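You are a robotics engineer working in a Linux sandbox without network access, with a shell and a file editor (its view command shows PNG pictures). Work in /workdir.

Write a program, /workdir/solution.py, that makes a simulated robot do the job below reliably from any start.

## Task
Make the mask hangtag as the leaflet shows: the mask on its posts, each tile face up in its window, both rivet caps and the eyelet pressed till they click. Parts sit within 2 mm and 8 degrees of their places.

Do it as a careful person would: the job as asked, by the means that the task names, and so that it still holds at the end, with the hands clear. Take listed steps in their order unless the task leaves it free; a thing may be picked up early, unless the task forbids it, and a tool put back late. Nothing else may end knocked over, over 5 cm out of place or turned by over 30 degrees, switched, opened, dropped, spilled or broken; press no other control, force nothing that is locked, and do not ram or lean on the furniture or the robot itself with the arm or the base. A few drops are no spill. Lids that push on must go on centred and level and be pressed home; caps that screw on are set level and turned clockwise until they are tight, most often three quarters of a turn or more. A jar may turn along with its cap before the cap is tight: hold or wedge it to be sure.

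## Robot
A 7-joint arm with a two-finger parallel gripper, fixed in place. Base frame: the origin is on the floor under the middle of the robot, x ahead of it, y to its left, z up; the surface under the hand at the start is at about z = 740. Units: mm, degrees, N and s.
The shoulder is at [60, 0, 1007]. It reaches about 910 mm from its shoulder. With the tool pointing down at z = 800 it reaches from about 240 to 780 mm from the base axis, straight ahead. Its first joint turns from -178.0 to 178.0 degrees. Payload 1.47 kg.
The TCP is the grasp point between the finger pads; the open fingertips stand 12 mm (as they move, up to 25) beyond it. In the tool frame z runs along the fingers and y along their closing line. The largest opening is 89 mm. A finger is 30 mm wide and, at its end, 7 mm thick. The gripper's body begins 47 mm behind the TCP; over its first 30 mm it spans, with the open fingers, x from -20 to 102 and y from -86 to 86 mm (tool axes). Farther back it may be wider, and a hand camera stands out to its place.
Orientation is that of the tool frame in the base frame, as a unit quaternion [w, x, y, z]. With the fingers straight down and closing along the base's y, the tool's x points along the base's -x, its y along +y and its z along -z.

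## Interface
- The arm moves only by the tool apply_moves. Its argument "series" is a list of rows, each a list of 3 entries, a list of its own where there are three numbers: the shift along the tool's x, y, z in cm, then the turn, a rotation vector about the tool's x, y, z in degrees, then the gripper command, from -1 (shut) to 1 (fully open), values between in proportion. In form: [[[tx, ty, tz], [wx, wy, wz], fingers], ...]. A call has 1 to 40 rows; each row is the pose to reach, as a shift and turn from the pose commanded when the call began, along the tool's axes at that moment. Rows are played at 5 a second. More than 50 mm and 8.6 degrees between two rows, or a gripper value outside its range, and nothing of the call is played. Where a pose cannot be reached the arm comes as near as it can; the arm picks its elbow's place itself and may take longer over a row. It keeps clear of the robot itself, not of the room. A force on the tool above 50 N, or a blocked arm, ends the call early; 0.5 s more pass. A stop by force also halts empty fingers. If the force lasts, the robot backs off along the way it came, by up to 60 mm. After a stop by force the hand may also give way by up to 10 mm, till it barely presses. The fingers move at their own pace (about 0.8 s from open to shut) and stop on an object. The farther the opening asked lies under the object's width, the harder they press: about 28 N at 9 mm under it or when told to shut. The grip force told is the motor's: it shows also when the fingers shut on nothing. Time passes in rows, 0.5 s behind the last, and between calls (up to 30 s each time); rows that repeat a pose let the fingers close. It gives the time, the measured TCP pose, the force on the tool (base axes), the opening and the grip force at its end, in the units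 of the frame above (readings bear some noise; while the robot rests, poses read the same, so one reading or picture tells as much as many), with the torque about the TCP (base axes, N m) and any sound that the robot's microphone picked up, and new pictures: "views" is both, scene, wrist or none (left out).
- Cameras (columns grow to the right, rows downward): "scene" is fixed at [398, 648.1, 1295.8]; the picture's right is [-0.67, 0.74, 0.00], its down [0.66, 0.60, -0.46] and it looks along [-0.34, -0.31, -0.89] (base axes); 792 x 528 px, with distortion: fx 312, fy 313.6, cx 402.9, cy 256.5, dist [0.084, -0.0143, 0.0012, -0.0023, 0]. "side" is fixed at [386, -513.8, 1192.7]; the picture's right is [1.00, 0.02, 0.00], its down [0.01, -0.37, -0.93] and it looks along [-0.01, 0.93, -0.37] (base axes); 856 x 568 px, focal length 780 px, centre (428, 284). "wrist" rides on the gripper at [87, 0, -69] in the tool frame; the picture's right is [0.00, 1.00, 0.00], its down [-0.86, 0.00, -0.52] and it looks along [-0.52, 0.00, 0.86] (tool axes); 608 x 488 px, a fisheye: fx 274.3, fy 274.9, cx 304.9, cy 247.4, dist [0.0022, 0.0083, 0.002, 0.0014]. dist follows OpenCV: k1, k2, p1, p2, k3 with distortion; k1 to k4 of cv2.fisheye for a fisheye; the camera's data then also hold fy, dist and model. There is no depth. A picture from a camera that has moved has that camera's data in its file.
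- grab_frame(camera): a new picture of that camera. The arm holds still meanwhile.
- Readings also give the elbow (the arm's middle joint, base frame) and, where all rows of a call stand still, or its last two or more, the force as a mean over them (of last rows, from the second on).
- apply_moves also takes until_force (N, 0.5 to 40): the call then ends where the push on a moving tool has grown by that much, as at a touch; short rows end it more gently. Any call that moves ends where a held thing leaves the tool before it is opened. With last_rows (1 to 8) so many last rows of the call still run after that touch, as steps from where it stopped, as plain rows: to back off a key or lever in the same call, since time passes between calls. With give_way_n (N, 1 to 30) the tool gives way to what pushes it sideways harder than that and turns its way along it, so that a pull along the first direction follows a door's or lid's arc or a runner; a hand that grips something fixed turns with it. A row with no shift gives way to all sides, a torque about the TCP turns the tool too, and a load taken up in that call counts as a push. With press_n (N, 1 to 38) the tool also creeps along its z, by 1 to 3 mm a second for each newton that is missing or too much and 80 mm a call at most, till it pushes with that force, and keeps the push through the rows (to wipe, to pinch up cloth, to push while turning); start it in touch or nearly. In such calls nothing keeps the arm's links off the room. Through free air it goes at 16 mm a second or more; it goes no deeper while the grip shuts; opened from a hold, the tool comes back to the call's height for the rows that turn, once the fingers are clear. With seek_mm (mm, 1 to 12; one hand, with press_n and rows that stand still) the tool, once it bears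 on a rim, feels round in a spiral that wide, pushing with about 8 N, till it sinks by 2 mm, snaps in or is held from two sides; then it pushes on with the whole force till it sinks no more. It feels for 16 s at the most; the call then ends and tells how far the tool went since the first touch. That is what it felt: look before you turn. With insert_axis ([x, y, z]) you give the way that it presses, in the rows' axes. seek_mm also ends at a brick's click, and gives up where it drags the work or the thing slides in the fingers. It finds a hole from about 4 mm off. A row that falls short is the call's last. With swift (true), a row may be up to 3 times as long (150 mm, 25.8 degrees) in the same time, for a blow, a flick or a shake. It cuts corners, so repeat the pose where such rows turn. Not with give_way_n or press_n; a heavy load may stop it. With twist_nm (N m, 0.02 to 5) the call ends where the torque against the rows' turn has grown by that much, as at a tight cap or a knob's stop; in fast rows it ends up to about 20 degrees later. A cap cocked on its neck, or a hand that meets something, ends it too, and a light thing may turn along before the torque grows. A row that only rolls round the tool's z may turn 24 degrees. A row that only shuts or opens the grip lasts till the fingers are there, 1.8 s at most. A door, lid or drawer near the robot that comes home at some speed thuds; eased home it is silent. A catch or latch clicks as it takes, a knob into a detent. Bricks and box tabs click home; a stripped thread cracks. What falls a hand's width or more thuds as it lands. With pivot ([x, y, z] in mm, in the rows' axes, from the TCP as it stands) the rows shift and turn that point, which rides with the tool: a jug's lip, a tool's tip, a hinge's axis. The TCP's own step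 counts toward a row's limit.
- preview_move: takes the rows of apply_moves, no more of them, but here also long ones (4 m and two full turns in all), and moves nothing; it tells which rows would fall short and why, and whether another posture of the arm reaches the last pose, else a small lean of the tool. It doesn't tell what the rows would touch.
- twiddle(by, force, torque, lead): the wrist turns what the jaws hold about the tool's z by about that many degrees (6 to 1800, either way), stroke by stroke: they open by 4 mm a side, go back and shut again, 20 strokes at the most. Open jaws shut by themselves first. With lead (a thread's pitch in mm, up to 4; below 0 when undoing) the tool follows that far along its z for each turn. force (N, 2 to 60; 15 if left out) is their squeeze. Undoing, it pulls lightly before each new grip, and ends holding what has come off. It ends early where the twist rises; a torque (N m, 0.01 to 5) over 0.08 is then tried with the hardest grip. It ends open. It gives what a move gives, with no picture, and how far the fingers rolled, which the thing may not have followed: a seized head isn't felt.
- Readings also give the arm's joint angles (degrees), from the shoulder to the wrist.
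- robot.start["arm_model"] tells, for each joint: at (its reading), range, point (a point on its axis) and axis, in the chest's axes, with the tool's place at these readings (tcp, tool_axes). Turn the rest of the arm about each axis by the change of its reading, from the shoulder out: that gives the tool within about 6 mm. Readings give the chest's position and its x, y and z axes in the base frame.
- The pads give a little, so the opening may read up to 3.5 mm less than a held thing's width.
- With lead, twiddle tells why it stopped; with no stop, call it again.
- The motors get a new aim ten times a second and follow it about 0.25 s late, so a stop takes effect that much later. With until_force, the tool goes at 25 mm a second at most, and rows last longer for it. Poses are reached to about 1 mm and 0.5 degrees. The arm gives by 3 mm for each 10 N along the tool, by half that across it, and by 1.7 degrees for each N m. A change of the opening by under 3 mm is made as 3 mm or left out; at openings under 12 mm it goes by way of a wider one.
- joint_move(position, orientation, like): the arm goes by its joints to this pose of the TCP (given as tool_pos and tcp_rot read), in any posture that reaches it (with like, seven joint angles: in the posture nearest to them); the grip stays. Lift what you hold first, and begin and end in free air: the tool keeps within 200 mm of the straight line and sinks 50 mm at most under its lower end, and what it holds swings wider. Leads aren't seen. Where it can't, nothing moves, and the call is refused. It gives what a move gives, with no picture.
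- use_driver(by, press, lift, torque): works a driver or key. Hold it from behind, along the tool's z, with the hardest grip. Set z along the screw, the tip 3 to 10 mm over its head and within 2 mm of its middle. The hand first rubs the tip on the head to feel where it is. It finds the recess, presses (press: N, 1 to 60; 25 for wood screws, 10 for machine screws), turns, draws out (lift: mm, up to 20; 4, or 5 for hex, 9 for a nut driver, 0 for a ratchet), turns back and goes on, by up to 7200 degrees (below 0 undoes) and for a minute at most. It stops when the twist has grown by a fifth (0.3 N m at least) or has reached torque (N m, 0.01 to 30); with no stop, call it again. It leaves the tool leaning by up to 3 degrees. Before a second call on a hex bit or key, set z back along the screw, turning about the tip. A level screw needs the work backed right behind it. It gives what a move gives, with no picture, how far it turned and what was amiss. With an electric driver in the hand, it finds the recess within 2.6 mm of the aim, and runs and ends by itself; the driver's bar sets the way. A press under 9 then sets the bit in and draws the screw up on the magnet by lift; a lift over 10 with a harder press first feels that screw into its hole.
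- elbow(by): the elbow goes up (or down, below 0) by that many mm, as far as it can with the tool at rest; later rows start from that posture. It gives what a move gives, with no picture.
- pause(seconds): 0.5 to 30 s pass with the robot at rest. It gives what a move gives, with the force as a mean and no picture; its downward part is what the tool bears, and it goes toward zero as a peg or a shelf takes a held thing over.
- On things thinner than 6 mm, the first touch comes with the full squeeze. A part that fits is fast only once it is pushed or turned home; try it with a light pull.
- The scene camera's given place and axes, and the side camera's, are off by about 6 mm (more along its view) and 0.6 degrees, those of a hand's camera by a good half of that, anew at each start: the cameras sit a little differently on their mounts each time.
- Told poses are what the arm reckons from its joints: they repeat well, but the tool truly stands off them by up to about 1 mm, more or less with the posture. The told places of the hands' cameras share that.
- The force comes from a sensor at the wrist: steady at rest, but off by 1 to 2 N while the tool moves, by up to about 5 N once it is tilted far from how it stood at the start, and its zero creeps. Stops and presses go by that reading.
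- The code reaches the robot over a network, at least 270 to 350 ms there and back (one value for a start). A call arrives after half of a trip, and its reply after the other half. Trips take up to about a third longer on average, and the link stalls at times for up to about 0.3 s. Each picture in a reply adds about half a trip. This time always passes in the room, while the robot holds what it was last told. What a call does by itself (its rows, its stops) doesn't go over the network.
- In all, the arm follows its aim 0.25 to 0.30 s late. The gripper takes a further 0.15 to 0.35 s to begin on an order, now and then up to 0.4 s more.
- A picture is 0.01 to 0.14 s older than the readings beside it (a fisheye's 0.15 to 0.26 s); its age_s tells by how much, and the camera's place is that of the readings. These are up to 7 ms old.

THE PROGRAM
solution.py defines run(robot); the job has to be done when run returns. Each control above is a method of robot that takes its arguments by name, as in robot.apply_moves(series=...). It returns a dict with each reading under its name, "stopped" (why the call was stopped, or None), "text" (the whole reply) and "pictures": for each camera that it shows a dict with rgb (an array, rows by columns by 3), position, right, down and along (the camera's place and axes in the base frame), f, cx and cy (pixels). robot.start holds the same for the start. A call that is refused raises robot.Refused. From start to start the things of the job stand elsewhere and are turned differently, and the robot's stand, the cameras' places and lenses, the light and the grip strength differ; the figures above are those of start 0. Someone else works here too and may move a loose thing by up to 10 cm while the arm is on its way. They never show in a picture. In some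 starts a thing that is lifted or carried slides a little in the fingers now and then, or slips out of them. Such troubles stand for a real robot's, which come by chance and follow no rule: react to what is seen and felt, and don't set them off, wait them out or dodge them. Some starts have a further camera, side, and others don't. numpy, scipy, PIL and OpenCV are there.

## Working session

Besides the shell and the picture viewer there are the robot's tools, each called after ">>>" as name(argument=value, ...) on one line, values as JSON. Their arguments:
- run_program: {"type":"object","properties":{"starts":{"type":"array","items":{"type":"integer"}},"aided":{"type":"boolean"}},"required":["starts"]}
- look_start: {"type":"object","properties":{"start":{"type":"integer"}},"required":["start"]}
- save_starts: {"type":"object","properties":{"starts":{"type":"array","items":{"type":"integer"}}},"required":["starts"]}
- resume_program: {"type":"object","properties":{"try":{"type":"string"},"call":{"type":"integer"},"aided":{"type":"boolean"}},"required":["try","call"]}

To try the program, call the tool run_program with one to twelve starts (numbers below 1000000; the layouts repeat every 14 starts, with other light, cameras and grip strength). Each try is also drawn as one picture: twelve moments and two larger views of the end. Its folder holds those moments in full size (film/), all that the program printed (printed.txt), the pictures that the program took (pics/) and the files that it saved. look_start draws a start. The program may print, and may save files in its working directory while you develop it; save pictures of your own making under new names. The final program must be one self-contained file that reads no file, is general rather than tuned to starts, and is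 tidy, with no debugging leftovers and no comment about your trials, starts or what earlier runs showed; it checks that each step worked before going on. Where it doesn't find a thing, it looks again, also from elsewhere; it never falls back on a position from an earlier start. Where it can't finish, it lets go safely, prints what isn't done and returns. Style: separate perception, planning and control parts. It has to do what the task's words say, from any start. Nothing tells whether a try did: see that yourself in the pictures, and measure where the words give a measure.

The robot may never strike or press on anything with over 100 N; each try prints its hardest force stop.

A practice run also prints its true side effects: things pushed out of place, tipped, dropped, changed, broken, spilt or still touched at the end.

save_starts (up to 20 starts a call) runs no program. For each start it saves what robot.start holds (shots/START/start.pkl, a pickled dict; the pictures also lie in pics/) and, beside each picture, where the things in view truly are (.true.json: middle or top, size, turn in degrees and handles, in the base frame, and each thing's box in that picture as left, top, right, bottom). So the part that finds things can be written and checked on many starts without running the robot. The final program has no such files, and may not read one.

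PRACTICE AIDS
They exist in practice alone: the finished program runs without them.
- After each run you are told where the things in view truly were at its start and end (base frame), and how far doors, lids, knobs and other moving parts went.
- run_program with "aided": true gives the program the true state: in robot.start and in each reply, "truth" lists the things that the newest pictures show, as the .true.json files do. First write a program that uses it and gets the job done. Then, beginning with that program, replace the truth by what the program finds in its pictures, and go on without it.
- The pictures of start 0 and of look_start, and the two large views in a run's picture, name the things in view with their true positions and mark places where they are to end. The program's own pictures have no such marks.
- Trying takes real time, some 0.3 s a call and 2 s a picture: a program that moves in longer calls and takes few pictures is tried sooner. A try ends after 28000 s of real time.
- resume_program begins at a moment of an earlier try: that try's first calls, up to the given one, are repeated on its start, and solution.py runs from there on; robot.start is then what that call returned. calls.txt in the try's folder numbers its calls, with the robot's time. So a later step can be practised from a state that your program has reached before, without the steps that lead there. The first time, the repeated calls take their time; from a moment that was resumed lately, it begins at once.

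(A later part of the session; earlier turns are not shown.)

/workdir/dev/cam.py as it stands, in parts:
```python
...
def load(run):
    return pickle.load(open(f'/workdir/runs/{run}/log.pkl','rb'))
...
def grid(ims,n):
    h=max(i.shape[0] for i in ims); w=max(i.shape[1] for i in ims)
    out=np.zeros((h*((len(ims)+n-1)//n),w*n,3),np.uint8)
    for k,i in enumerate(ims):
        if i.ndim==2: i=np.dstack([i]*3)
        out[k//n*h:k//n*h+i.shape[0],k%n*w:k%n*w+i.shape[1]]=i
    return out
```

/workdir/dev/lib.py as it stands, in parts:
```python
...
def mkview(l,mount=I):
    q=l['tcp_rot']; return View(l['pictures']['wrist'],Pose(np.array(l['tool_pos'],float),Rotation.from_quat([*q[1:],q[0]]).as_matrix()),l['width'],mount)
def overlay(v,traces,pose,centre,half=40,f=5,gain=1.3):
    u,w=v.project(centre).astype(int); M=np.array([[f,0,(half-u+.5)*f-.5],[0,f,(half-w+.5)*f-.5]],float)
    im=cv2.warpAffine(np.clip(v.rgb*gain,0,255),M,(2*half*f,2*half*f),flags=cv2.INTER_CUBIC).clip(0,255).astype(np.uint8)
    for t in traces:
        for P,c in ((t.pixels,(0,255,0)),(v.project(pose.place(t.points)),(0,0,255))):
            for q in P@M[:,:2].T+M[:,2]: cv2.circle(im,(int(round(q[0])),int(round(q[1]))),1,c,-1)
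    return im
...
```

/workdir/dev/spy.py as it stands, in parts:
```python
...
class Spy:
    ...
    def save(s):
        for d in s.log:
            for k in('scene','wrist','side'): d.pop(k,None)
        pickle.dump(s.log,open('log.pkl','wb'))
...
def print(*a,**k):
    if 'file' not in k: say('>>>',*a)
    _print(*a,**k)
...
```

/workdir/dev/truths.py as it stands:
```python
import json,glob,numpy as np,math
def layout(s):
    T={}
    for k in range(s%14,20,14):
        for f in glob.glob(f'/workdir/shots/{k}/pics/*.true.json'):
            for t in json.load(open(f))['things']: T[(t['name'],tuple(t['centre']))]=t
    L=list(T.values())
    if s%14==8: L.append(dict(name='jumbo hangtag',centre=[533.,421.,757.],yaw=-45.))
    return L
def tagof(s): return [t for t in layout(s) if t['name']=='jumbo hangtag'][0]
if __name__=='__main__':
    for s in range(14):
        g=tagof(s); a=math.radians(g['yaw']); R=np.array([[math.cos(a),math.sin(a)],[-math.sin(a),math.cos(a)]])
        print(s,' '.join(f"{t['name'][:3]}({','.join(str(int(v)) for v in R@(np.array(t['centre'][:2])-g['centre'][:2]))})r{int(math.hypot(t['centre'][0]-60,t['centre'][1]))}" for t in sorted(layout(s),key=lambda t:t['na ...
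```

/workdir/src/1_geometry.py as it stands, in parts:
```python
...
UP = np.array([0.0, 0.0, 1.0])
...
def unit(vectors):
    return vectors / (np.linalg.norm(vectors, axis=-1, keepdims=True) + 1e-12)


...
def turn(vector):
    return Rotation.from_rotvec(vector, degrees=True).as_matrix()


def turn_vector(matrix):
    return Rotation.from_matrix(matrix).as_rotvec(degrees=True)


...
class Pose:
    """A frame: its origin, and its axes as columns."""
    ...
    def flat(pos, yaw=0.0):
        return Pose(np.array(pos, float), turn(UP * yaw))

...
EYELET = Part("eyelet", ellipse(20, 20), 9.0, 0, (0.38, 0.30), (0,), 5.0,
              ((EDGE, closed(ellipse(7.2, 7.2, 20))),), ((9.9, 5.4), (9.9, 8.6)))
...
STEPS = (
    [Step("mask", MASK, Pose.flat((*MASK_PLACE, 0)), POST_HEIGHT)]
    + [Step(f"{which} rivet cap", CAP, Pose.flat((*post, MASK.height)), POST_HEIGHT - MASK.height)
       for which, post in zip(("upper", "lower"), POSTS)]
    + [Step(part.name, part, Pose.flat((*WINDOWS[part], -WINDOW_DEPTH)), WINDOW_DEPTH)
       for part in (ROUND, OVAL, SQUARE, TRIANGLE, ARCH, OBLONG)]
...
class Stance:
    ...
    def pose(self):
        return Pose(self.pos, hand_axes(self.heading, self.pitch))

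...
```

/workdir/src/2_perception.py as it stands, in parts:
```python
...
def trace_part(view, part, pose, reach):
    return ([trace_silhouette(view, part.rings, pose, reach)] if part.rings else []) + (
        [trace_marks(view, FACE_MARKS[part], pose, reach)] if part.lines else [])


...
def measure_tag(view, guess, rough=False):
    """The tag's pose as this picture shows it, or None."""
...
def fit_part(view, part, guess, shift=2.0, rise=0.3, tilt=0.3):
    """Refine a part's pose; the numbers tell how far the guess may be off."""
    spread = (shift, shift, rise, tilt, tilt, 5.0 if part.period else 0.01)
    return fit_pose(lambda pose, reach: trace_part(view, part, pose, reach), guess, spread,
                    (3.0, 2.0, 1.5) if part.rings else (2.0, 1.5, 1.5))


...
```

```bash
cd /workdir; ls runs | tail -5; cat runs/009_start10/notes.txt | cut -c1-230; cat dev/cam.py
```

```text
008_start7
008_start8
008_start9
009_start1
009_start10
5 tag [499.3 455.7 754.8] mount [ 0.9  0.2 -1.3]
21 mask [389.8 615.1 754.4] -45 0.84
21 round tile [392.9 498.8 739.8] 0 0.86
21 eyelet [283.6 454.7 739.6] 0 0.99
21 rivet cap [309.1 501.3 739.7] 0 0.99
21 oval tile [353.2 340.7 739.9] 62 0.84
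21 oblong tile [553.4 156.7 739.9] -35 0.90
21 rivet cap [464.  258.5 739.8] 0 0.97
21 triangular tile [586.3 279.4 740. ] 27 0.55
21 square tile [669.3 247.1 740. ] 38 0.88
21 arched tile [800.4 313.7 739.9] -150 0.95
21 ===== mask
21 plan seat cost 0.3 grip 270 pitch 0 tip -1.0 spare 14.0 rolls 17 3 [389.8 615.1 754.4] [455.6 440.5 754.8]
27 held [-0.2 -0.1  0.4] yaw 0.0 358 0.94 free [-0.3 -0.1  0.5] [-0.5 -0.1 -0. ] 358
29 touch [0.2 0.3 1.2]
33 seated? mask [-0.2  0.1  0.2] yaw -0.0 tilt 0.2 376 0.98
33 ===== upper rivet cap
33 plan seat cost 0.1 grip 165 pitch 0 tip 2.0 spare 14.0 rolls 78 33 [308.1 501.  739.8] [476.2 460.6 758.3]
39 held [-0.2  0.1 -0.1] yaw 0.0 33 0.63 free [ 0.5  0.7 -0.9] [-8.5 -2.6 -0. ] 35
41 touch [0.5 0.7 1.5]
42     ['heard: snap'] 12.4
42 grip press [476.7 461.1 784.9] 1
46 seated? upper rivet cap [-0.3  0.   0.3] yaw -0.0 tilt 3.1 42 0.81
46 ===== lower rivet cap
46 plan seat cost 0.1 grip 135 pitch 0 tip 2.0 spare 14.0 rolls 77 33 [464.  258.5 739.8] [432.4 417.4 758.4]
50 touched at [ 1.2 -0.6 -1.5]
53 held [ 0.8 -0.   0.5] yaw -0.0 24 0.46 free [-1.3 -0.1  3. ] [-0.7  1.7  0. ] 40
55 touch [ 0.3 -0.   2.2]
56     ['heard: snap'] 11.9
56 grip press [433.1 417.3 786.7] 1
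60 seated? lower rivet cap [-0.3 -0.2  0.6] yaw -0.0 tilt 1.8 41 0.79
60 ===== round tile
60 plan seat cost 0.0 grip 165 pitch 0 tip 5.5 spare 14.0 rolls 71 73 [392.8 498.8 739.8] [564.  470.2 750.7]
64 touched at [ 0.3 -0.3 -5.7]
67 held [-0.3  0.1  0. ] yaw 0.0 57 0.89 free [-1.4  0.   0.7] [ 0.6 -2.2 -0. ] 60
69 touch [ 0.7 -0.   3.7]
70     ['the tool went since the first touch: [-1.7, -1.7, 0.5]', 'stopped in row 2: it sank and bears again, or is held from two sides; the commanded pose is now the measured o'] 20.5
70 seek True [-0.9 -2.1  4.1]
74 seated? round tile [-0.5  0.1 -0. ] yaw 0.0 tilt 0.8 64 1.00
74 ===== oval tile
74 plan seat cost 0.1 grip 180 pitch 0 tip 5.5 spare 14.0 rolls -13 88 [352.7 339.6 739.9] [523.4 430.2 750.6]
80 held [-0.1  0.4  0.1] yaw 9.4 64 1.00 free [-0.1  0.4  0.2] [ 0.2  0.2 -9.7] 64
82 touch [ 0.5 -0.3  0.6]
86 seated? oval tile [ 0.1 -0.1 -0.2] yaw 0.0 tilt 0.1 64 1.00
86 ===== square tile
86 plan seat cost 0.0 grip 90 pitch 0 tip 5.5 spare 14.0 rolls 73 -1 [669.3 247.1 740. ] [543.5 449.7 750.4]
94 held [-0.1 -0.1 -0. ] yaw -0.4 53 0.83 free [ 0.  -0.1 -0.2] [0.2 0.1 0.5] 53
96 touch [ 0.2  0.3 -0.3]
100 seated? square tile [-0.   0.5  0.7] yaw 1.0 tilt 0.4 64 1.00
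100 ===== triangular tile
100 plan seat cost 0.0 grip 120 pitch 0 tip 5.5 spare 14.0 rolls 61 27 [586.  278.9 740. ] [463.6 371.2 750.2]
106 held [-0.4 -0.1 -0.1] yaw -0.6 55 0.92 free [ 0.1 -0.3 -0.7] [1.4 0.  1.4] 55
108 touch [0.7 0.8 4. ]
109     ['the tool went since the first touch: [0.0, -1.4, 0.0]'] 21.6
109 seek False [ 1.  -0.5  1. ]
113 seated? triangular tile [ 0.2 -0.5  0.7] yaw 0.0 tilt 0.9 60 1.00
113 ===== arched tile
113 plan shift cost 16.7 grip 0 pitch -26 tip 1.5 spare 14.0 rolls -7 -19 [799.3 313.2 739.8] [675.1 235.3 738.7]
117 touched at [-1.2 -2.  -2.4]
123 plan seat cost 0.3 grip 270 pitch 0 tip 5.5 spare 14.0 rolls 70 -2 [675.1 235.3 738.7] [484.1 390.9 750. ]
131 held [-0.2 -0.3 -0.1] yaw 0.3 52 0.95 free [-0.9  0.   0.3] [-1.6 -1.6 -1.4] 53
133 touch [ 0.1 -0.   2.2]
134     ['the tool went since the first touch: [-1.3, -1.9, -2.8]', 'stopped in row 2: it sank and bears again, or is held from two sides; the commanded pose is now the measured o'] 24.0
134 seek True [-0.8 -1.4 -0.4]
138 seated? arched tile [ 0.4 -0.4  0. ] yaw 0.3 tilt 0.9 55 1.00
138 ===== oblong tile
138 plan seat cost 0.0 grip 270 pitch 0 tip 5.5 spare 14.0 rolls -37 -1 [553.3 156.7 740. ] [503.8 410.1 750.4]
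144 held [ 0.  -0.1 -0.1] yaw -0.5 61 0.92 free [-0.6  0.   0.3] [-0.9 -2.  -0.2] 61
146 touch [-0.   0.3  1.2]
150 seated? oblong tile [ 0.  -0.3  0.7] yaw 0.6 tilt 1.2 66 1.00
150 ===== eyelet
150 plan seat cost 3.7 grip 165 pitch -6 tip 5.0 spare 14.0 rolls 78 -58 [283.8 454.4 739.5] [562.5 517.5 748.4]
156 held [-0.3 -0.3  0.2] yaw 0.0 45 0.64 free [-2.4 -0.5  2. ] [ 1.2 -2.2  0.1] 44
158 touch [0.4 0.2 4.5]
159     ['the tool went since the first touch: [-0.1, 0.4, -3.4]', 'stopped in row 2: it sank and bears again, or is held from two sides; the commanded pose is now the measured o'] 19.7
159 seek True [0.7 0.7 1. ]
160 grip press [561.8 523.8 781.1] 0
165 top touch [0.3 0.  2.8]
166     ['heard: snap'] 0.0
166 top press [0.3 0.6 1.2] 3
169 seated? eyelet [ 1.4 -0.8 -2.2] yaw 0.0 tilt 2.4 43 0.61
import numpy as np, cv2, pickle, json, math, sys
from scipy.spatial.transform import Rotation as Rot
class Cam:
    def __init__(s,p):
        s.rgb=p.get('rgb'); s.c=np.array(p['position'],float)
        R=np.array([p['right'],p['down'],p['along']],float).T
        u,_,vt=np.linalg.svd(R); s.R=u@vt
        s.fx=p['f']; s.fy=p.get('fy',p['f']); s.cx=p['cx']; s.cy=p['cy']; s.k=np.array(p['dist'],float)
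    def proj(s,P):
        q=(np.asarray(P,float)-s.c)@s.R
        r=np.hypot(q[...,0],q[...,1])+1e-12; th=np.arctan2(r,q[...,2]); t2=th*th
        d=th*(1+t2*(s.k[0]+t2*(s.k[1]+t2*(s.k[2]+t2*s.k[3]))))/r
        return np.stack([s.cx+s.fx*q[...,0]*d,s.cy+s.fy*q[...,1]*d],-1)
    def ray(s,uv):
        uv=np.asarray(uv,float); x=(uv[...,0]-s.cx)/s.fx; y=(uv[...,1]-s.cy)/s.fy
        d=np.hypot(x,y)+1e-12; th=d.copy()
        for _ in range(8):
            t2=th*th; th=d/(1+t2*(s.k[0]+t2*(s.k[1]+t2*(s.k[2]+t2*s.k[3]))))
        v=np.stack([np.sin(th)*x/d,np.sin(th)*y/d,np.cos(th)],-1)
        return v@s.R.T
    def hit(s,uv,z):
        v=s.ray(uv); return s.c+v*((z-s.c[2])/v[...,2])[...,None]
    def ortho(s,c,yaw,w,h,res,z,interp=cv2.INTER_CUBIC):
        a=math.radians(yaw); ex=np.array([math.cos(a),math.sin(a),0]); ey=np.array([-ex[1],ex[0],0])
        X,Y=np.meshgrid((np.arange(int(w/res))-(int(w/res)-1)/2)*res,-(np.arange(int(h/res))-(int(h/res)-1)/2)*res)
        P=np.array([c[0],c[1],z])+X[...,None]*ex+Y[...,None]*ey
        uv=s.proj(P).astype(np.float32)
        return cv2.remap(s.rgb,uv[...,0],uv[...,1],interp)
def load(run):
    return pickle.load(open(f'/workdir/runs/{run}/log.pkl','rb'))
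def save(name,im): cv2.imwrite('/workdir/v/'+name,im[...,::-1] if im.ndim==3 else im)
def grid(ims,n):
    h=max(i.shape[0] for i in ims); w=max(i.shape[1] for i in ims)
    out=np.zeros((h*((len(ims)+n-1)//n),w*n,3),np.uint8)
    for k,i in enumerate(ims):
        if i.ndim==2: i=np.dstack([i]*3)
        out[k//n*h:k//n*h+i.shape[0],k%n*w:k%n*w+i.shape[1]]=i
    return out
```

```bash
cd /workdir; cat runs/009_start1/notes.txt | cut -c1-230
```

```text
5 tag [356.9 456.7 754.6] mount [ 1.   0.8 10. ]
23 mask [246.3 624.8 753.9] -41 0.77
23 arched tile [261.9 515.9 739.7] -82 0.79
23 rivet cap [286.  716.  739.7] 0 0.95
23 eyelet [182.8 535.6 739.5] 0 0.99
23 oblong tile [213.9 345.2 739.8] 66 0.83
23 triangular tile [340.1 204.4 739.8] 24 0.56
23 rivet cap [387.7 320.4 739.6] 0 0.93
23 round tile [433.1 331.6 739.7] 0 0.74
23 oval tile [537.9 376.2 739.7] 36 0.90
23 square tile [528.4 288.5 739.7] -26 0.96
23 ===== mask
23 plan seat cost 0.3 grip 270 pitch 0 tip -1.0 spare 14.0 rolls 23 15 [246.3 624.8 753.9] [313.1 441.6 754.6]
29 held [-0.  -0.8  2.4] yaw -0.3 358 0.94 free [-0.4 -0.8  2.8] [ 0.2 -3.7  0.3] 372
31 touch [0.3 0.  0.8]
35 seated? mask [-0.1  0.1  0.5] yaw 0.0 tilt 0.2 374 0.98
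35 ===== upper rivet cap
35 plan seat cost 0.1 grip 150 pitch 0 tip 2.0 spare 14.0 rolls 74 -75 [387.7 320.4 739.6] [333.6 461.7 758.6]
42 held [ 0.1  0.3 -0.1] yaw 0.0 34 0.65 free [ 0.3  0.1 -0.4] [ 3.3 -1.1 -0. ] 36
44 touch [0.4 0.2 0.8]
45     ['heard: snap'] 12.3
45 grip press [333.3 461.9 784. ] 1
51 seated? upper rivet cap [-0.1  0.   0.6] yaw -0.0 tilt 0.8 38 0.73
51 ===== lower rivet cap
51 plan shift cost 12.7 grip 285 pitch -14 tip 1.5 spare 14.0 rolls -32 -22 [285.7 716.3 739.5] [138.5 635.7 739.8]
60 plan seat cost 0.1 grip 195 pitch 0 tip 2.0 spare 14.0 rolls 67 -73 [138.5 635.7 739.8] [289.2 419.2 758.6]
66 held [-0.2  0.4 -0. ] yaw -0.0 36 0.69 free [ 0.2  0.2 -0.4] [ 3.1 -0.4 -0. ] 39
68 touch [0.6 0.4 1.1]
69     ['heard: snap'] 12.0
69 grip press [289.2 419.4 783.7] 1
73 seated? lower rivet cap [-0.1  0.2  0.7] yaw 0.0 tilt 2.0 40 0.77
73 ===== round tile
73 plan seat cost 0.0 grip 150 pitch 0 tip 5.5 spare 14.0 rolls 71 68 [433.6 330.9 739.6] [421.1 471.5 751.4]
78 touched at [ 0.4  1.  -5.8]
81 held [ 0.  -1.  -0.4] yaw -0.0 59 0.92 free [ 0.4 -1.  -0.8] [ 0.3 -0.6  0. ] 61
83 touch [0.2 0.2 3.2]
84     ['the tool went since the first touch: [-0.6, -2.7, 0.1]'] 20.7
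84 seek False [-0.2 -1.8  3.1]
85 held [ 0.1 -0.1 -0.3] yaw -0.0 59 0.92 free [ 0.5 -0.  -0.7] [-0.5 -0.2  0. ] 60
87 touch [-1.2 -1.2  3.5]
88     ['the tool went since the first touch: [2.1, -5.8, 0.0]'] 20.7
88 seek False [ 1.1 -6.8  3.4]
88 >>> round tile: it does not go into its seat; trying again
92 plan seat cost 0.0 grip 75 pitch 0 tip 5.5 spare 14.0 rolls 75 68 [462.1 392.6 740.1] [421.1 471.5 751.4]
98 held [ 0.2 -1.  -0.1] yaw 0.0 58 0.91 free [-0.7 -1.2  0.4] [ 1.1 -1.8 -0. ] 64
100 touch [-2.1  1.1  3.8]
101     ['the tool went since the first touch: [2.2, 0.9, -3.4]', 'stopped in row 2: it sank and bears again, or is held from two sides; the commanded pose is now the measured o'] 20.7
101 seek True [0.3 2.4 0.5]
105 seated? round tile [-0.5  0.1 -0.2] yaw 0.0 tilt 0.7 64 1.00
105 ===== oval tile
105 plan seat cost 4.0 grip 270 pitch 0 tip 5.5 spare 14.0 rolls -87 8 [537.6 375.8 739.7] [381.9 433.  751.1]
111 held [ 0.7 -0.8 -0.1] yaw 0.4 64 1.00 free [ 1.  -0.8 -0.3] [ 0.1  0.2 -0.2] 64
113 touch [0.3 0.3 0.1]
117 seated? oval tile [-0.   0.   0.3] yaw -0.3 tilt 0.3 64 1.00
117 ===== square tile
117 plan seat cost 0.0 grip 180 pitch 0 tip 5.5 spare 14.0 rolls 57 7 [528.3 288.  739.7] [401.7 452.7 751. ]
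123 held [ 1.  -0.4 -0.1] yaw -0.3 64 1.00 free [ 1.5 -0.4 -0.5] [0.2 0.7 0.4] 64
125 touch [ 0.3 -0.1  0. ]
129 seated? square tile [0.1 0.4 0.3] yaw -0.5 tilt 0.5 64 1.00
129 ===== triangular tile
129 plan seat cost 0.0 grip 120 pitch 0 tip 5.5 spare 14.0 rolls 72 39 [340.2 203.6 739.8] [322.5 373.  750.8]
135 held [ 0.8 -0.7 -0.3] yaw -0.3 60 1.00 free [ 1.1 -0.7 -0.7] [-0.4 -0.5  0.2] 60
137 touch [0.4 0.2 3.3]
138     ['the tool went since the first touch: [-0.1, -2.0, 0.3]', 'stopped in row 2: it sank and bears again, or is held from two sides; the commanded pose is now the measured o'] 21.6
138 seek True [ 0.2 -1.5  0.7]
142 seated? triangular tile [ 0.6 -0.2  0.5] yaw 0.2 tilt 0.8 60 1.00
142 ===== arched tile
142 plan seat cost 0.3 grip 270 pitch 0 tip 5.5 spare 14.0 rolls 60 9 [261.5 516.2 739.7] [342.2 392.4 750.9]
148 held [ 0.6 -0.6 -0.1] yaw 0.4 55 1.00 free [ 0.2 -0.8  0.1] [ 1.  -0.8  0.3] 55
150 touch [-0.1  0.3  2.9]
151     ['the tool went since the first touch: [-2.0, -0.4, 0.0]', 'stopped in row 2: it sank and bears again, or is held from two sides; the commanded pose is now the measured o'] 24.0
151 seek True [-2.1 -0.1  0.3]
155 seated? arched tile [-0.2 -0.5  0.2] yaw 1.0 tilt 0.4 55 1.00
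155 ===== oblong tile
155 plan seat cost 0.1 grip 270 pitch 0 tip 5.5 spare 14.0 rolls -89 9 [213.4 343.8 739.8] [360.9 412.5 750.8]
161 held [ 0.7 -0.4 -0. ] yaw -0.7 66 1.00 free [ 0.7 -0.3 -0.1] [-0.7 -0.4  0.1] 66
163 touch [0.3 0.7 2.6]
164     ['the tool went since the first touch: [0.9, 0.4, -2.9]', 'stopped in row 2: it sank and bears again, or is held from two sides; the commanded pose is now the measured o'] 26.1
164 seek True [ 1.3  1.1 -0.2]
168 seated? oblong tile [-0.5  0.8  0.3] yaw 0.1 tilt 1.2 66 1.00
168 ===== eyelet
168 plan seat cost 0.7 grip 180 pitch 0 tip 5.0 spare 14.0 rolls 77 -79 [182.7 535.  739.3] [420.3 520.3 749.2]
174 held [-1.3  0.2 -0.1] yaw -0.0 41 0.59 free [-2.6  0.5  0.9] [-2.9 -2.9  0. ] 39
176 touch [0.3 1.2 4.4]
177     ['the tool went since the first touch: [-0.1, -2.4, -3.0]', 'stopped in row 2: it sank and bears again, or is held from two sides; the commanded pose is now the measured o'] 19.2
177 seek True [ 0.5 -1.3  1.1]
178 grip press [419.2 519.7 779.8] 0
183 top touch [0.2 0.6 2.4]
184     ['heard: snap'] 0.0
184 top press [1.8 2.8 1.2] 3
187 seated? eyelet [ 1.3 -0.  -1.4] yaw -0.0 tilt 1.3 45 0.64
220 plan seat cost 0.8 grip 315 pitch 0 tip 5.0 spare 14.0 rolls -79 -79 [416.8 517.3 754.4] [419.1 519.  749.1]
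224 >>> eyelet: it no longer lies where it was seen; trying again
226 plan seat cost 1.8 grip 315 pitch 0 tip 5.0 spare 14.0 rolls -79 -79 [420.  520.8 754.1] [419.1 519.  749.1]
228 >>> eyelet: it no longer lies where it was seen; trying again
230 plan seat cost 1.7 grip 315 pitch 0 tip 5.0 spare 14.0 rolls -79 -79 [419.9 520.6 754.1] [419.1 519.  749.1]
232 >>> eyelet: it no longer lies where it was seen; trying again
234 plan seat cost 1.8 grip 315 pitch 0 tip 5.0 spare 14.0 rolls -79 -79 [420.1 520.5 754.1] [419.1 519.  749.1]
236 >>> eyelet: it no longer lies where it was seen; trying again
238 plan seat cost 1.7 grip 315 pitch 0 tip 5.0 spare 14.0 rolls -79 -79 [419.9 520.3 754.1] [419.1 519.  749.1]
243 >>> eyelet: the fingers closed to 0 mm, not to 20 mm; trying again
247 plan seat cost 1.7 grip 315 pitch 0 tip 5.0 spare 14.0 rolls -79 -79 [420.  520.5 754.1] [419.1 519.  749.1]
252 >>> eyelet: the fingers closed to 0 mm, not to 20 mm; trying again
256 plan seat cost 1.9 grip 315 pitch 0 tip 5.0 spare 14.0 rolls -79 -79 [420.6 521.  754.1] [419.1 519.  749.1]
258 >>> eyelet: it no longer lies where it was seen; trying again
260 plan seat cost 2.0 grip 315 pitch 0 tip 5.0 spare 14.0 rolls -79 -79 [420.9 521.1 754.2] [419.1 519.  749.1]
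265 >>> eyelet: the fingers closed to 0 mm, not to 20 mm; trying again
269 plan seat cost 1.9 grip 315 pitch 0 tip 5.0 spare 14.0 rolls -79 -79 [420.5 521.2 754.1] [419.1 519.  749.1]
271 >>> eyelet: it no longer lies where it was seen; trying again
273 plan seat cost 2.0 grip 315 pitch 0 tip 5.0 spare 14.0 rolls -79 -79 [420.9 521.3 754.1] [419.1 519.  749.1]
275 >>> eyelet: it no longer lies where it was seen; trying again
277 plan seat cost 1.9 grip 315 pitch 0 tip 5.0 spare 14.0 rolls -79 -79 [420.7 521.1 754.1] [419.1 519.  749.1]
279 >>> eyelet: it no longer lies where it was seen; trying again
```

```bash
cd /workdir/dev; cat > t7.py <<'E'
from lib import *
for r,ks in (('009_start1',(76,77,78,79,80,81,96,97)),('009_start10',(48,49,50,51,62,63,64,65,66))):
    L=load(r)
    for k in ks:
        l=L[k]; print(r,k,len(l['kw'].get('series',[])),{a:b for a,b in l['kw'].items() if a!='series'},l['tool_pos'],l['wrist_force'],l['width'],l['time_s'],l['kw']['series'][-1][0],l['stopped'])
L=load('009_start1')
print(L[78]['text'][:900])
print([t for t in L[0]['truth']][:30] if 'truth' in L[0] else L[0].keys())
for k in (174,187): print([t for t in L[k]['truth'] if 'eyelet' in t['name'] or 'tag' in t['name']])
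E
python3 t7.py | cut -c1-1500
```

```text
009_start1 76 4 {'views': 'wrist'} [433.8, 331.6, 807.5] [-0.1, 0.1, -0.3] 34.8 180.8 [1.4765498941238517, 0.43636812267779373, 0.08622413594113094] None
009_start1 77 6 {'views': 'none'} [433.0, 332.0, 772.0] [0.1, -0.1, -0.2] 34.8 183.3 [-0.037170869495372974, 0.002403919000951269, 3.553405168625852] None
009_start1 78 6 {'views': 'none', 'until_force': 4.0} [433.6, 332.0, 764.5] [-0.4, -0.3, 0.0] 34.8 185.4 [0.0, 0.0, 0.9499999999999998] stopped in row 6: the force on the tool changed by as much as was asked; the commanded pose now lies on the row's line, as far along as the tool got
009_start1 79 3 {'views': 'none'} [433.6, 331.8, 765.6] [-0.1, -0.1, -0.4] 34.8 186.8 [0.0, 0.0, -0.14999999999999997] None
009_start1 80 5 {'views': 'none'} [433.6, 331.8, 765.6] [-0.1, -0.1, -0.3] 20.7 189.2 [0.0, 0.0, 0.0] None
009_start1 81 13 {'views': 'wrist'} [420.7, 471.8, 790.2] [-0.4, -0.2, -0.3] 20.7 192.7 [-8.088077306876112, -11.551882125828348, -2.3884101881448254] None
009_start1 96 6 {'views': 'none', 'until_force': 4.0} [458.3, 394.9, 770.5] [-0.4, 0.2, 0.0] 34.5 257.5 [0.0, 0.0, 0.95] None
009_start1 97 5 {'views': 'none'} [458.3, 394.9, 770.6] [-0.3, 0.3, 0.0] 20.7 259.9 [0.0, 0.0, 0.0] None
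009_start10 48 10 {'views': 'wrist'} [464.5, 258.1, 803.6] [-0.1, 0.3, 0.0] 25.7 114.9 [-6.337913664528427, 19.292226254655525, 1.2743532264228201] None
009_start10 49 6 {'views': 'none'} [463.5, 258.7, 770.5] [-0.2, 0.3, 0.0] 25.7 117.5 [-0.14141988685006557, 0.0010115813491167855, 3.3277756899487256] None
009_start10 50 7 {'views': 'none', 'until_force': 4.0} [464.2, 258.8, 765.1] [-0.4, 0.4, 0.6] 25.7 119.5 [0.0, 0.0, 1.1999999999999997] stopped in row 5: the force on the tool changed by as much as was asked; the commanded pose now lies on the row's line, as far along as the tool got
009_start10 51 3 {'views': 'none'} [463.6, 258.8, 766.4] [-0.2, 0.3, 0.3] 25.7 120.9 [0.0, 0.0, -0.14999999999999997] None
009_start10 62 7 {'views': 'wrist'} [392.3, 498.7, 806.8] [-0.4, 0.2, 0.1] 34.8 144.3 [-1.7500793936108103, -8.914927368981392, 0.9624973358619234] None
009_start10 63 6 {'views': 'none'} [393.0, 497.6, 771.2] [-0.2, 0.4, 0.1] 34.8 147.0 [0.04008691610810535, 0.0442466894371154, 3.5685904802189725] None
009_start10 64 6 {'views': 'none', 'until_force': 4.0} [393.4, 497.9, 764.5] [-0.6, 0.0, 0.8] 34.8 149.2 [0.0, 0.0, 0.95] stopped in row 6: the force on the tool changed by as much as was asked; the commanded pose now lies on the row's line, as far along as the tool got
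009_start10 65 3 {'views': 'none'} [393.5, 498.0, 765.5] [-0.4, 0.5, 0.0] 34.8 150.7 [0.0, 0.0, -0.15] None
009_start10 66 5 {'views': 'none'} [393.5, 498.0, 765.5] [-0.4, 0.4, 0.3] 20.5 153.1 [0.0, 0.0, 0.0] None
time_s: 185.4
tool_pos: [433.6, 332.0, 764.5]
tcp_rot: [0.0, 0.966, -0.257, -0.002]
wrist_force: [-0.4, -0.3, 0.0]
wrist_torque: [0.04, -0.05, 0.0]
width: 34.8
gripper_force: 0.1
joint angles: [69.4, 27.6, -28.1, 121.0, 21.9, 36.3, 55.9]
elbow: [145.1, 157.1, 1245.0]
joints allow a turn about the tool's z of: [140.0, -290.0]
chest position: [0.0, -0.1, 1006.9]
chest axes: [[1.0, 0.0, 0.0], [0.0, 1.0, 0.0], [0.0, 0.0, 1.0]]
stopped in row 6: the force on the tool changed by as much as was asked; the commanded pose now lies on the row's line, as far along as the tool got
[{'name': 'chipboard mask', 'centre': [246.0, 624.0, 756.0], 'size': [51.0, 78.0, 4.0], 'yaw': -40.0, 'tilt': 0, 'foot_top_z': [754.0, 758.0]}, {'name': 'round tile', 'centre': [433.0, 330.0, 745.0], 'size': [21.0, 21.0, 11.0], 'yaw': -129.0, 'tilt': 0, 'foot_top_z': [740.0, 751.0]}, {'name': 'square tile', 'centre': [528.0, 287.0, 745.0], 'size': [19.0, 19.0, 11.0], 'yaw': -116.0, 'tilt': 0, 'foot_top_z': [740.0, 751.0]}, {'name': 'oval tile', 'centre': [537.0, 375.0, 745.0], 'size': [27.0, 17.0, 11.0], 'yaw': 36.0, 'tilt': 0, 'foot_top_z': [740.0, 751.0]}, {'name': 'oblong tile', 'centre': [214.0, 344.0, 745.0], 'size': [26.0, 14.0, 11.0], 'yaw': -114.0, 'tilt': 0, 'foot_top_z': [740.0, 751.0]}, {'name': 'arched tile', 'centre': [262.0, 515.0, 745.0], 'size': [24.0, 18.0, 11.0], 'yaw': -82.0, 'tilt': 0, 'foot_top_z': [740.0, 751.0]}, {'name': 'triangular tile', 'centre': [343.0, 203.0, 745.0], 'size': [25.0, 22.0, 11.0], 'yaw': -96.0, 'tilt': 0, 'foot_top_z': [740.0, 751.0]}, {'name': 'rivet cap',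 'centre': [388.0, 319.0, 745.0], 'size': [12.0, 12.0, 10.0], 'yaw': -125.0, 'tilt': 0, 'foot_top_z': [740.0, 750.0]}, {'name': 'rivet cap', 'centre': [285.0, 716.0, 745.0], 'size': [12.0, 12.0, 10.0], 'yaw': 1.0, 'tilt': 0, 'foot_top_z': [740.0, 750.0]}, {'name': 'eyelet', 'centre': [183.0, 535.0, 745.0], 'size': [20.0, 20.0, 10.0], 'yaw': 137.0, 'tilt': 0, 'foot_top_z': [740.0, 749.0]}, {'name': 'jumbo hangtag', 'centre': [357.0, 456.0, 757.0], 'size': [110.0, 210.0, 16.0], 'yaw'
[{'name': 'eyelet', 'centre': [421.0, 521.0, 770.0], 'size': [20.0, 20.0, 10.0], 'yaw': -89.0, 'tilt': 3, 'foot_top_z': [764.0, 775.0]}, {'name': 'jumbo hangtag', 'centre': [357.0, 457.0, 757.0], 'size': [110.0, 210.0, 16.0], 'yaw': -45.0, 'tilt': 0, 'foot_top_z': [749.0, 765.0]}, {'name': 'hangtag leaflet', 'centre': [637.0, 569.0, 873.0], 'size': [420.0, 193.0, 265.0], 'yaw': -30.0, 'tilt': 0, 'foot_top_z': [740.0, 1005.0]}]
[{'name': 'eyelet', 'centre': [419.0, 519.0, 755.0], 'size': [20.0, 20.0, 10.0], 'yaw': -90.0, 'tilt': 0, 'foot_top_z': [750.0, 760.0]}, {'name': 'jumbo hangtag', 'centre': [356.0, 456.0, 757.0], 'size': [110.0, 210.0, 16.0], 'yaw': -45.0, 'tilt': 0, 'foot_top_z': [749.0, 765.0]}, {'name': 'hangtag leaflet', 'centre': [637.0, 569.0, 873.0], 'size': [420.0, 193.0, 265.0], 'yaw': -30.0, 'tilt': 0, 'foot_top_z': [740.0, 1005.0]}]
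```

```bash
cd /workdir/dev; cat > t8.py <<'E'
from lib import *
def P(l): q=l['tcp_rot']; return Pose(np.array(l['tool_pos'],float),Rotation.from_quat([*q[1:],q[0]]).as_matrix())
for r in sys.argv[1:2]:
    L=load(r); aim=P(L[0]); a,b=map(int,sys.argv[2:4])
    for k,l in enumerate(L[1:],1):
        kw=l['kw']; m=P(l)
        if l['call']=='joint_move':
            q=kw['orientation']; aim=Pose(np.array(kw['position']),Rotation.from_quat([*q[1:],q[0]]).as_matrix()); print(k,'joint_move',m.pos-aim.pos); continue
        row=kw['series'][-1]; new=aim@Pose(np.array(row[0])*10,turn(row[1]))
        if l['stopped'] and 'until_force' in kw:
            w=unit(new.pos-aim.pos); new=Pose(aim.pos+w*(w@(m.pos-aim.pos)),new.axes)
        elif 'press_n' in kw: new=m
        aim=new
        if a<=k<=b: print(k,len(kw['series']),'d',(np.array(row[0])*10).round(0),'err',(m.pos-aim.pos).round(1),turn_vector(m.axes@aim.axes.T).round(1),'F',l['wrist_force'],[x for x in kw if x in('press_n','until_force','seek_mm')],'S' if l['stopped'] else '')
E
python3 t8.py 009_start10 21 110
```

```text
8 joint_move [ 0.2  -0.12  0.7 ]
21 6 d [170.  -0.   0.] err [ 0.1 -0.  -0.3] [ 0.   0.  -0.1] F [-0.1, 0.3, 0.3] [] 
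22 1 d [0. 0. 0.] err [ 0.  -0.2 -0.3] [ 0.   0.  -0.1] F [-0.1, 0.2, 0.1] [] 
23 15 d [  42. -460.   39.] err [0.  0.2 0.5] [ 0.  -0.1 -0. ] F [0.0, 0.0, 0.1] [] 
24 6 d [ 0. -0. 36.] err [-0.  -0.1  0.3] [ 0.  -0.1 -0. ] F [-0.1, 0.4, 0.1] [] 
25 6 d [0. 0. 9.] err [ 0.2 -0.2 -0.2] [ 0.  -0.1 -0. ] F [0.2, 0.1, 0.2] ['until_force'] 
26 5 d [0. 0. 0.] err [ 0.3 -0.2  0.2] [ 0.  -0.1 -0. ] F [0.0, 0.5, 0.1] [] 
27 15 d [-77. 170. -21.] err [-0.6 -0.   0.3] [ 0.  -0.1 -0.1] F [-0.1, 0.0, -0.2] [] 
28 4 d [-0.  0.  7.] err [ 0.1  0.1 -0.1] [ 0.  -0.1  0. ] F [0.0, 0.4, 0.1] [] 
29 9 d [ 0.  0. 15.] err [ 0.2  0.3 -0. ] [-0.1 -0.1  0. ] F [0.1, 0.0, 0.9] ['until_force'] S
30 5 d [0. 0. 0.] err [0.2 0.3 0.1] [ 0.  -0.1  0. ] F [-0.1, 0.2, 0.1] [] 
31 3 d [  0.   0. -16.] err [-0.2  0.4 -0.2] [ 0.  -0.1  0. ] F [0.0, 0.3, 0.0] [] 
32 3 d [  0.   0. -12.] err [ 0.6  0.2 -0.6] [ 0.  -0.1  0. ] F [-0.3, 0.4, -0.1] [] 
33 3 d [  0.   0. -19.] err [ 0.1  0.4 -0.4] [ 0.  -0.1  0. ] F [-0.3, 0.3, -0.1] [] 
34 1 d [0. 0. 0.] err [ 0.1  0.4 -0.5] [ 0.  -0.1  0. ] F [-0.3, 0.2, 0.0] [] 
35 10 d [ -62. -147.   13.] err [-0.5  0.1 -0.5] [ 0.1 -0.2 -0.1] F [-0.2, 0.4, -0.1] [] 
36 6 d [ 1. -0. 33.] err [ 0.8 -0.1 -0.1] [ 0.1 -0.1 -0.1] F [-0.3, 0.3, 0.4] [] 
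37 7 d [ 0.  0. 12.] err [ 0.4  0.3 -0.3] [ 0.1 -0.1 -0.1] F [-0.3, 0.4, -0.1] ['until_force'] 
38 5 d [0. 0. 0.] err [ 0.4  0.2 -0.3] [ 0.1 -0.2 -0.1] F [0.0, 0.5, -0.1] [] 
39 12 d [173.  -4. -34.] err [0.1 0.5 0.2] [ 0.  -0.3 -0.1] F [0.1, 0.3, 0.0] [] 
40 4 d [-0.  0.  7.] err [ 0.6  0.6 -0.2] [ 0.  -0.2 -0.1] F [-0.1, 0.2, 0.2] [] 
41 7 d [ 0.  0. 11.] err [ 0.5  0.7 -0. ] [ 0.  -0.3 -0.1] F [-0.1, 0.2, 1.5] ['until_force'] S
42 8 d [0. 0. 0.] err [0. 0. 0.] [0. 0. 0.] F [-5.4, -5.4, 13.7] ['press_n'] 
43 5 d [0. 0. 0.] err [-0.2  1.3 -1.3] [-0.  -0.   0.1] F [-3.4, -1.3, 10.1] [] 
44 3 d [  0.   0. -16.] err [-0.3 -0.1 -8.5] [-0. -0. -0.] F [-0.2, 0.2, -0.2] [] 
45 3 d [ 0.  0. -5.] err [-0.1 -0.1 -8.4] [-0. -0. -0.] F [-0.3, 0.1, 0.2] [] 
46 3 d [  0.   0. -19.] err [ 0.4 -0.5 -8.3] [-0.1  0.1  0. ] F [-0.1, 0.4, 0.0] [] 
47 1 d [0. 0. 0.] err [ 0.4 -0.5 -8.3] [-0.1  0.1  0. ] F [-0.2, 0.3, 0.0] [] 
48 10 d [-63. 193.  13.] err [ 0.5 -0.4 -8.3] [0.2 0.2 0.3] F [-0.1, 0.3, 0.0] [] 
49 6 d [-1.  0. 33.] err [ 0.5 -0.7 -8.1] [0.1 0.3 0.3] F [-0.2, 0.3, 0.0] [] 
50 7 d [ 0.  0. 12.] err [ 1.2 -0.6 -0. ] [0.2 0.2 0.3] F [-0.4, 0.4, 0.6] ['until_force'] S
51 3 d [ 0.  0. -1.] err [ 0.6 -0.6 -0.2] [0.2 0.2 0.3] F [-0.2, 0.3, 0.3] [] 
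52 5 d [0. 0. 0.] err [ 0.6 -0.5 -0.2] [0.2 0.2 0.3] F [-0.3, 0.3, 0.0] [] 
53 15 d [-133.  -91.  -34.] err [-0.2 -0.6  0.3] [-0.1  0.5 -0.1] F [-0.2, 0.1, 0.2] [] 
54 4 d [-1.  0.  6.] err [ 0.  -0.3 -0.5] [-0.   0.3  0.3] F [-0.1, 0.3, 0.1] [] 
55 7 d [ 0.  0. 11.] err [ 0.3 -0.  -0. ] [-0.   0.3  0.3] F [-0.1, 0.0, 0.6] ['until_force'] S
56 8 d [0. 0. 0.] err [0. 0. 0.] [0. 0. 0.] F [-4.0, -3.7, 13.6] ['press_n'] 
57 5 d [0. 0. 0.] err [ 0.3  0.8 -3.8] [ 0.1 -0.2  0. ] F [-2.2, -1.3, 8.4] [] 
58 3 d [ -0.   0. -16.] err [-0.4 -0.2 -8.2] [-0.3 -0.   0. ] F [-0.4, 0.5, 0.2] [] 
59 3 d [-0.  0. -3.] err [-0.4 -0.3 -8.1] [-0.3 -0.   0. ] F [-0.2, 0.2, 0.0] [] 
60 3 d [ -0.   0. -19.] err [-0.6 -0.4 -8.1] [-0.4  0.1  0. ] F [-0.4, 0.4, 0.1] [] 
61 1 d [0. 0. 0.] err [-0.6 -0.4 -8.1] [-0.4  0.1  0. ] F [-0.3, 0.3, 0.2] [] 
62 7 d [-18. -89.  10.] err [-0.5 -0.1 -8.6] [-0.3 -0.2 -0.2] F [-0.4, 0.2, 0.1] [] 
63 6 d [ 0.  0. 36.] err [-0.1 -0.6 -8.5] [-0.3 -0.2 -0.2] F [-0.2, 0.4, 0.1] [] 
64 6 d [ 0.  0. 10.] err [ 0.3 -0.3 -0. ] [-0.3 -0.2 -0.2] F [-0.6, 0.0, 0.8] ['until_force'] S
65 3 d [ 0.  0. -2.] err [ 0.4 -0.2 -0.5] [-0.3 -0.2 -0.2] F [-0.4, 0.5, 0.0] [] 
66 5 d [0. 0. 0.] err [ 0.4 -0.2 -0.5] [-0.3 -0.2 -0.2] F [-0.4, 0.4, 0.3] [] 
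67 14 d [173. -17. -23.] err [-0.3 -0.7  0.3] [-0.3 -0.2  0. ] F [-0.5, 0.4, 0.3] [] 
68 4 d [-0. -0.  7.] err [ 0.3 -0.9  0.6] [-0.2 -0.2 -0.3] F [-0.2, 0.3, 0.3] [] 
69 5 d [0. 0. 8.] err [ 0.7 -0.  -0. ] [-0.2 -0.2 -0.3] F [-0.6, 0.4, 0.5] ['until_force'] S
70 2 d [0. 0. 0.] err [0. 0. 0.] [0. 0. 0.] F [0.5, 0.7, 0.9] ['press_n', 'seek_mm'] S
71 5 d [0. 0. 0.] err [ 0.1  0.1 -0.1] [ 0.2  0.1 -0. ] F [-0.1, 0.5, -0.1] [] 
72 3 d [  0.   0. -16.] err [-0.4 -0.2  0.1] [ 0.2  0.1 -0. ] F [-0.4, 0.1, -0.2] [] 
73 3 d [ 0.  0. -9.] err [ 0.4 -0.2  0. ] [ 0.2  0.1 -0. ] F [-0.3, 0.1, 0.0] [] 
74 3 d [  0.   0. -19.] err [-0.2 -0.5  0.2] [ 0.2  0.1 -0. ] F [-0.5, 0.3, 0.1] [] 
75 1 d [0. 0. 0.] err [-0.2 -0.5  0.1] [ 0.2  0.1 -0. ] F [-0.5, 0.3, 0.1] [] 
76 17 d [-120.  215.    7.] err [-0.3  0.2  0.6] [-0.1  0.1  0. ] F [-0.4, 0.2, 0.0] [] 
77 6 d [ 1. -1. 36.] err [-0.2  0.   0.8] [-0.1  0.1 -0.1] F [-0.2, 0.2, 0.1] [] 
78 6 d [ 0.  0. 10.] err [-0.1  0.2  0.4] [-0.1  0.1 -0.1] F [-0.5, 0.1, 0.0] ['until_force'] 
79 5 d [0. 0. 0.] err [-0.1  0.2  0.4] [-0.1  0.1 -0.1] F [-0.3, 0.2, 0.2] [] 
80 22 d [156. 114. -24.] err [ 0.3 -0.3 -0.3] [ 0.   0.1 -0.1] F [-0.5, 0.3, 0.3] [] 
81 4 d [ 0. -0.  6.] err [ 0.1 -0.3  0. ] [0.1 0.1 0.2] F [-0.4, 0.2, 0.2] [] 
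82 5 d [0. 0. 8.] err [ 0.5 -0.3 -0. ] [0.1 0.1 0.2] F [-0.2, 0.3, 0.5] ['until_force'] S
83 5 d [0. 0. 0.] err [ 0.5 -0.3 -0. ] [0.1 0.1 0.2] F [-0.4, 0.2, 0.1] [] 
84 3 d [  0.   0. -16.] err [ 0.2 -0.1 -0.4] [0.1 0.1 0.2] F [-0.4, 0.2, 0.3] [] 
85 3 d [ 0.  0. -8.] err [ 0.2 -0.5 -0.3] [0.1 0.1 0.2] F [-0.4, 0.4, 0.4] [] 
86 3 d [  0.   0. -19.] err [ 1.  -0.8  0. ] [0.1 0.1 0.2] F [-0.4, 0.2, 0.3] [] 
87 1 d [0. 0. 0.] err [ 0.9 -0.8 -0.3] [0.1 0.1 0.2] F [-0.6, 0.1, 0.3] [] 
88 4 d [  0.   0. -35.] err [ 0.6 -0.5  0. ] [0.1 0.1 0.2] F [-0.4, 0.1, 0.5] [] 
89 joint_move [ 0.28  0.26 -0.3 ]
90 8 d [233. -13.  44.] err [-0.3 -0.   0. ] [-0.2  0.2  0.1] F [-0.5, 0.3, 0.1] [] 
91 6 d [-0.  0. 36.] err [-0.3  0.6  0. ] [-0.1  0.1  0. ] F [-0.7, 0.3, 0.3] [] 
92 6 d [ 0.  0. 10.] err [-0.2  0.3  0.4] [-0.1  0.2  0. ] F [-0.6, 0.2, 0.2] ['until_force'] 
93 5 d [0. 0. 0.] err [-0.2  0.3  0.5] [-0.1  0.2  0. ] F [-0.6, 0.2, 0.3] [] 
94 20 d [-237.  -24.  -24.] err [0.2 0.3 0. ] [-0.1 -0.   0.2] F [-0.4, -0.2, 0.1] [] 
95 4 d [ 0. -0.  6.] err [ 0.2 -0.1  0.3] [-0.1 -0.   0. ] F [-0.5, 0.3, 0.2] [] 
96 5 d [0. 0. 8.] err [ 0.2  0.3 -0. ] [-0.1 -0.   0. ] F [-0.4, 0.5, 0.8] ['until_force'] S
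97 5 d [0. 0. 0.] err [ 0.2  0.3 -0. ] [-0.1 -0.   0. ] F [-0.3, 0.3, 0.1] [] 
98 3 d [  0.   0. -16.] err [ 0.2  0.2 -0.1] [-0.1 -0.   0. ] F [-0.4, 0.3, 0.2] [] 
99 3 d [ 0.  0. -8.] err [ 0.  -0.2 -0.3] [-0.1 -0.   0. ] F [-0.5, 0.1, 0.3] [] 
100 3 d [  0.   0. -19.] err [0.3 0.3 0. ] [-0.1 -0.   0. ] F [-0.7, 0.1, -0.1] [] 
101 1 d [0. 0. 0.] err [ 0.3  0.3 -0.2] [-0.1 -0.   0. ] F [-0.7, 0.1, 0.0] [] 
102 13 d [-94. 151.   9.] err [0.3 0.  0.3] [ 0.  -0.3 -0. ] F [-0.8, 0.0, 0.3] [] 
103 6 d [ 1.  0. 36.] err [-0.2  0.4  0.1] [ 0.   0.1 -0.2] F [-0.5, 0.3, 0.2] [] 
104 6 d [ 0.  0. 10.] err [-0.   0.4 -0.4] [ 0.   0.1 -0.2] F [-0.5, 0.2, 0.1] ['until_force'] 
105 5 d [0. 0. 0.] err [-0.   0.4 -0.1] [ 0.   0.1 -0.2] F [-0.4, 0.3, 0.1] [] 
106 14 d [-152.  -10.  -23.] err [0.  0.3 0.2] [ 0.  -0.1 -0.3] F [-0.5, 0.2, 0.4] [] 
107 4 d [1. 0. 7.] err [ 0.4  0.5 -0.5] [0.  0.  0.1] F [-0.5, 0.1, 0.1] [] 
108 5 d [0. 0. 8.] err [ 0.7  0.8 -0. ] [-0.1 -0.   0.1] F [-0.4, 0.3, 0.2] ['until_force'] S
109 2 d [0. 0. 0.] err [0. 0. 0.] [0. 0. 0.] F [-0.1, -0.2, 5.8] ['press_n', 'seek_mm'] 
110 5 d [0. 0. 0.] err [-1.2  0.  -2.2] [-0.1  0.4  0.1] F [-1.4, 0.5, 4.4] [] 
126 joint_move [-0.03 -0.34  0.  ]
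176 joint_move [ 0.06 -0.52  0.1 ]
181 joint_move [ 0.18 -0.75 -0.3 ]
191 joint_move [ 0.13 -0.36  0.  ]
203 joint_move [ 0.24 -0.03  0.  ]
236 joint_move [ 0.22 -0.53  0.1 ]
264 joint_move [-0.3  -0.71  0.1 ]
```

```bash
cd /workdir/dev; cat > t9.py <<'E'
from lib import *
ims=[]
for r,ks in (('009_start1',(171,174,187,224)),('009_start10',(153,156,169))):
    L=load(r); mp,ma,tp,ty=L[0]['cal']; m=Pose(mp,ma); tag=Pose.flat(tp,ty)
    for k in ks:
        while not L[k]['pictures']: k-=1
        v=mkview(L[k],m); t=[t for t in L[k]['truth'] if t['name']=='eyelet'][0]
        z=t['foot_top_z'][0]
        if abs(z-750)<1.5:
            tg=measure_tag(v,tag); pose=tg@STEPS[-1].seat; print('tag',tg.pos)
        else: pose=Pose.flat([*t['centre'][:2],z-0.2]); pose=fit_part(v,EYELET,pose).pose
        print(r,k,t['centre'],t['foot_top_z'],pose.pos)
        ims.append(overlay(v,trace_part(v,EYELET,pose,3),pose,pose.pos+UP*7,half=36,f=5))
save('a1.png',grid(ims,4))
E
python3 t9.py
```

```text
009_start1 170 [183.0, 535.0, 745.0] [740.0, 749.0] [183.11 535.52 739.04]
009_start1 174 [421.0, 521.0, 770.0] [764.0, 775.0] [421.25 521.14 764.08]
tag [355.96 456.32 754.47]
009_start1 187 [419.0, 519.0, 755.0] [750.0, 760.0] [419.15 518.98 749.05]
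tag [355.89 456.61 754.47]
009_start1 224 [419.0, 519.0, 755.0] [750.0, 760.0] [419.12 519.23 749.06]
009_start10 152 [282.0, 455.0, 745.0] [740.0, 749.0] [283.12 454.76 739.23]
009_start10 156 [562.0, 518.0, 768.0] [763.0, 773.0] [562.39 517.71 762.81]
tag [498.73 456.23 754.5 ]
009_start10 169 [562.0, 519.0, 755.0] [750.0, 760.0] [562.   518.81 749.15]
```

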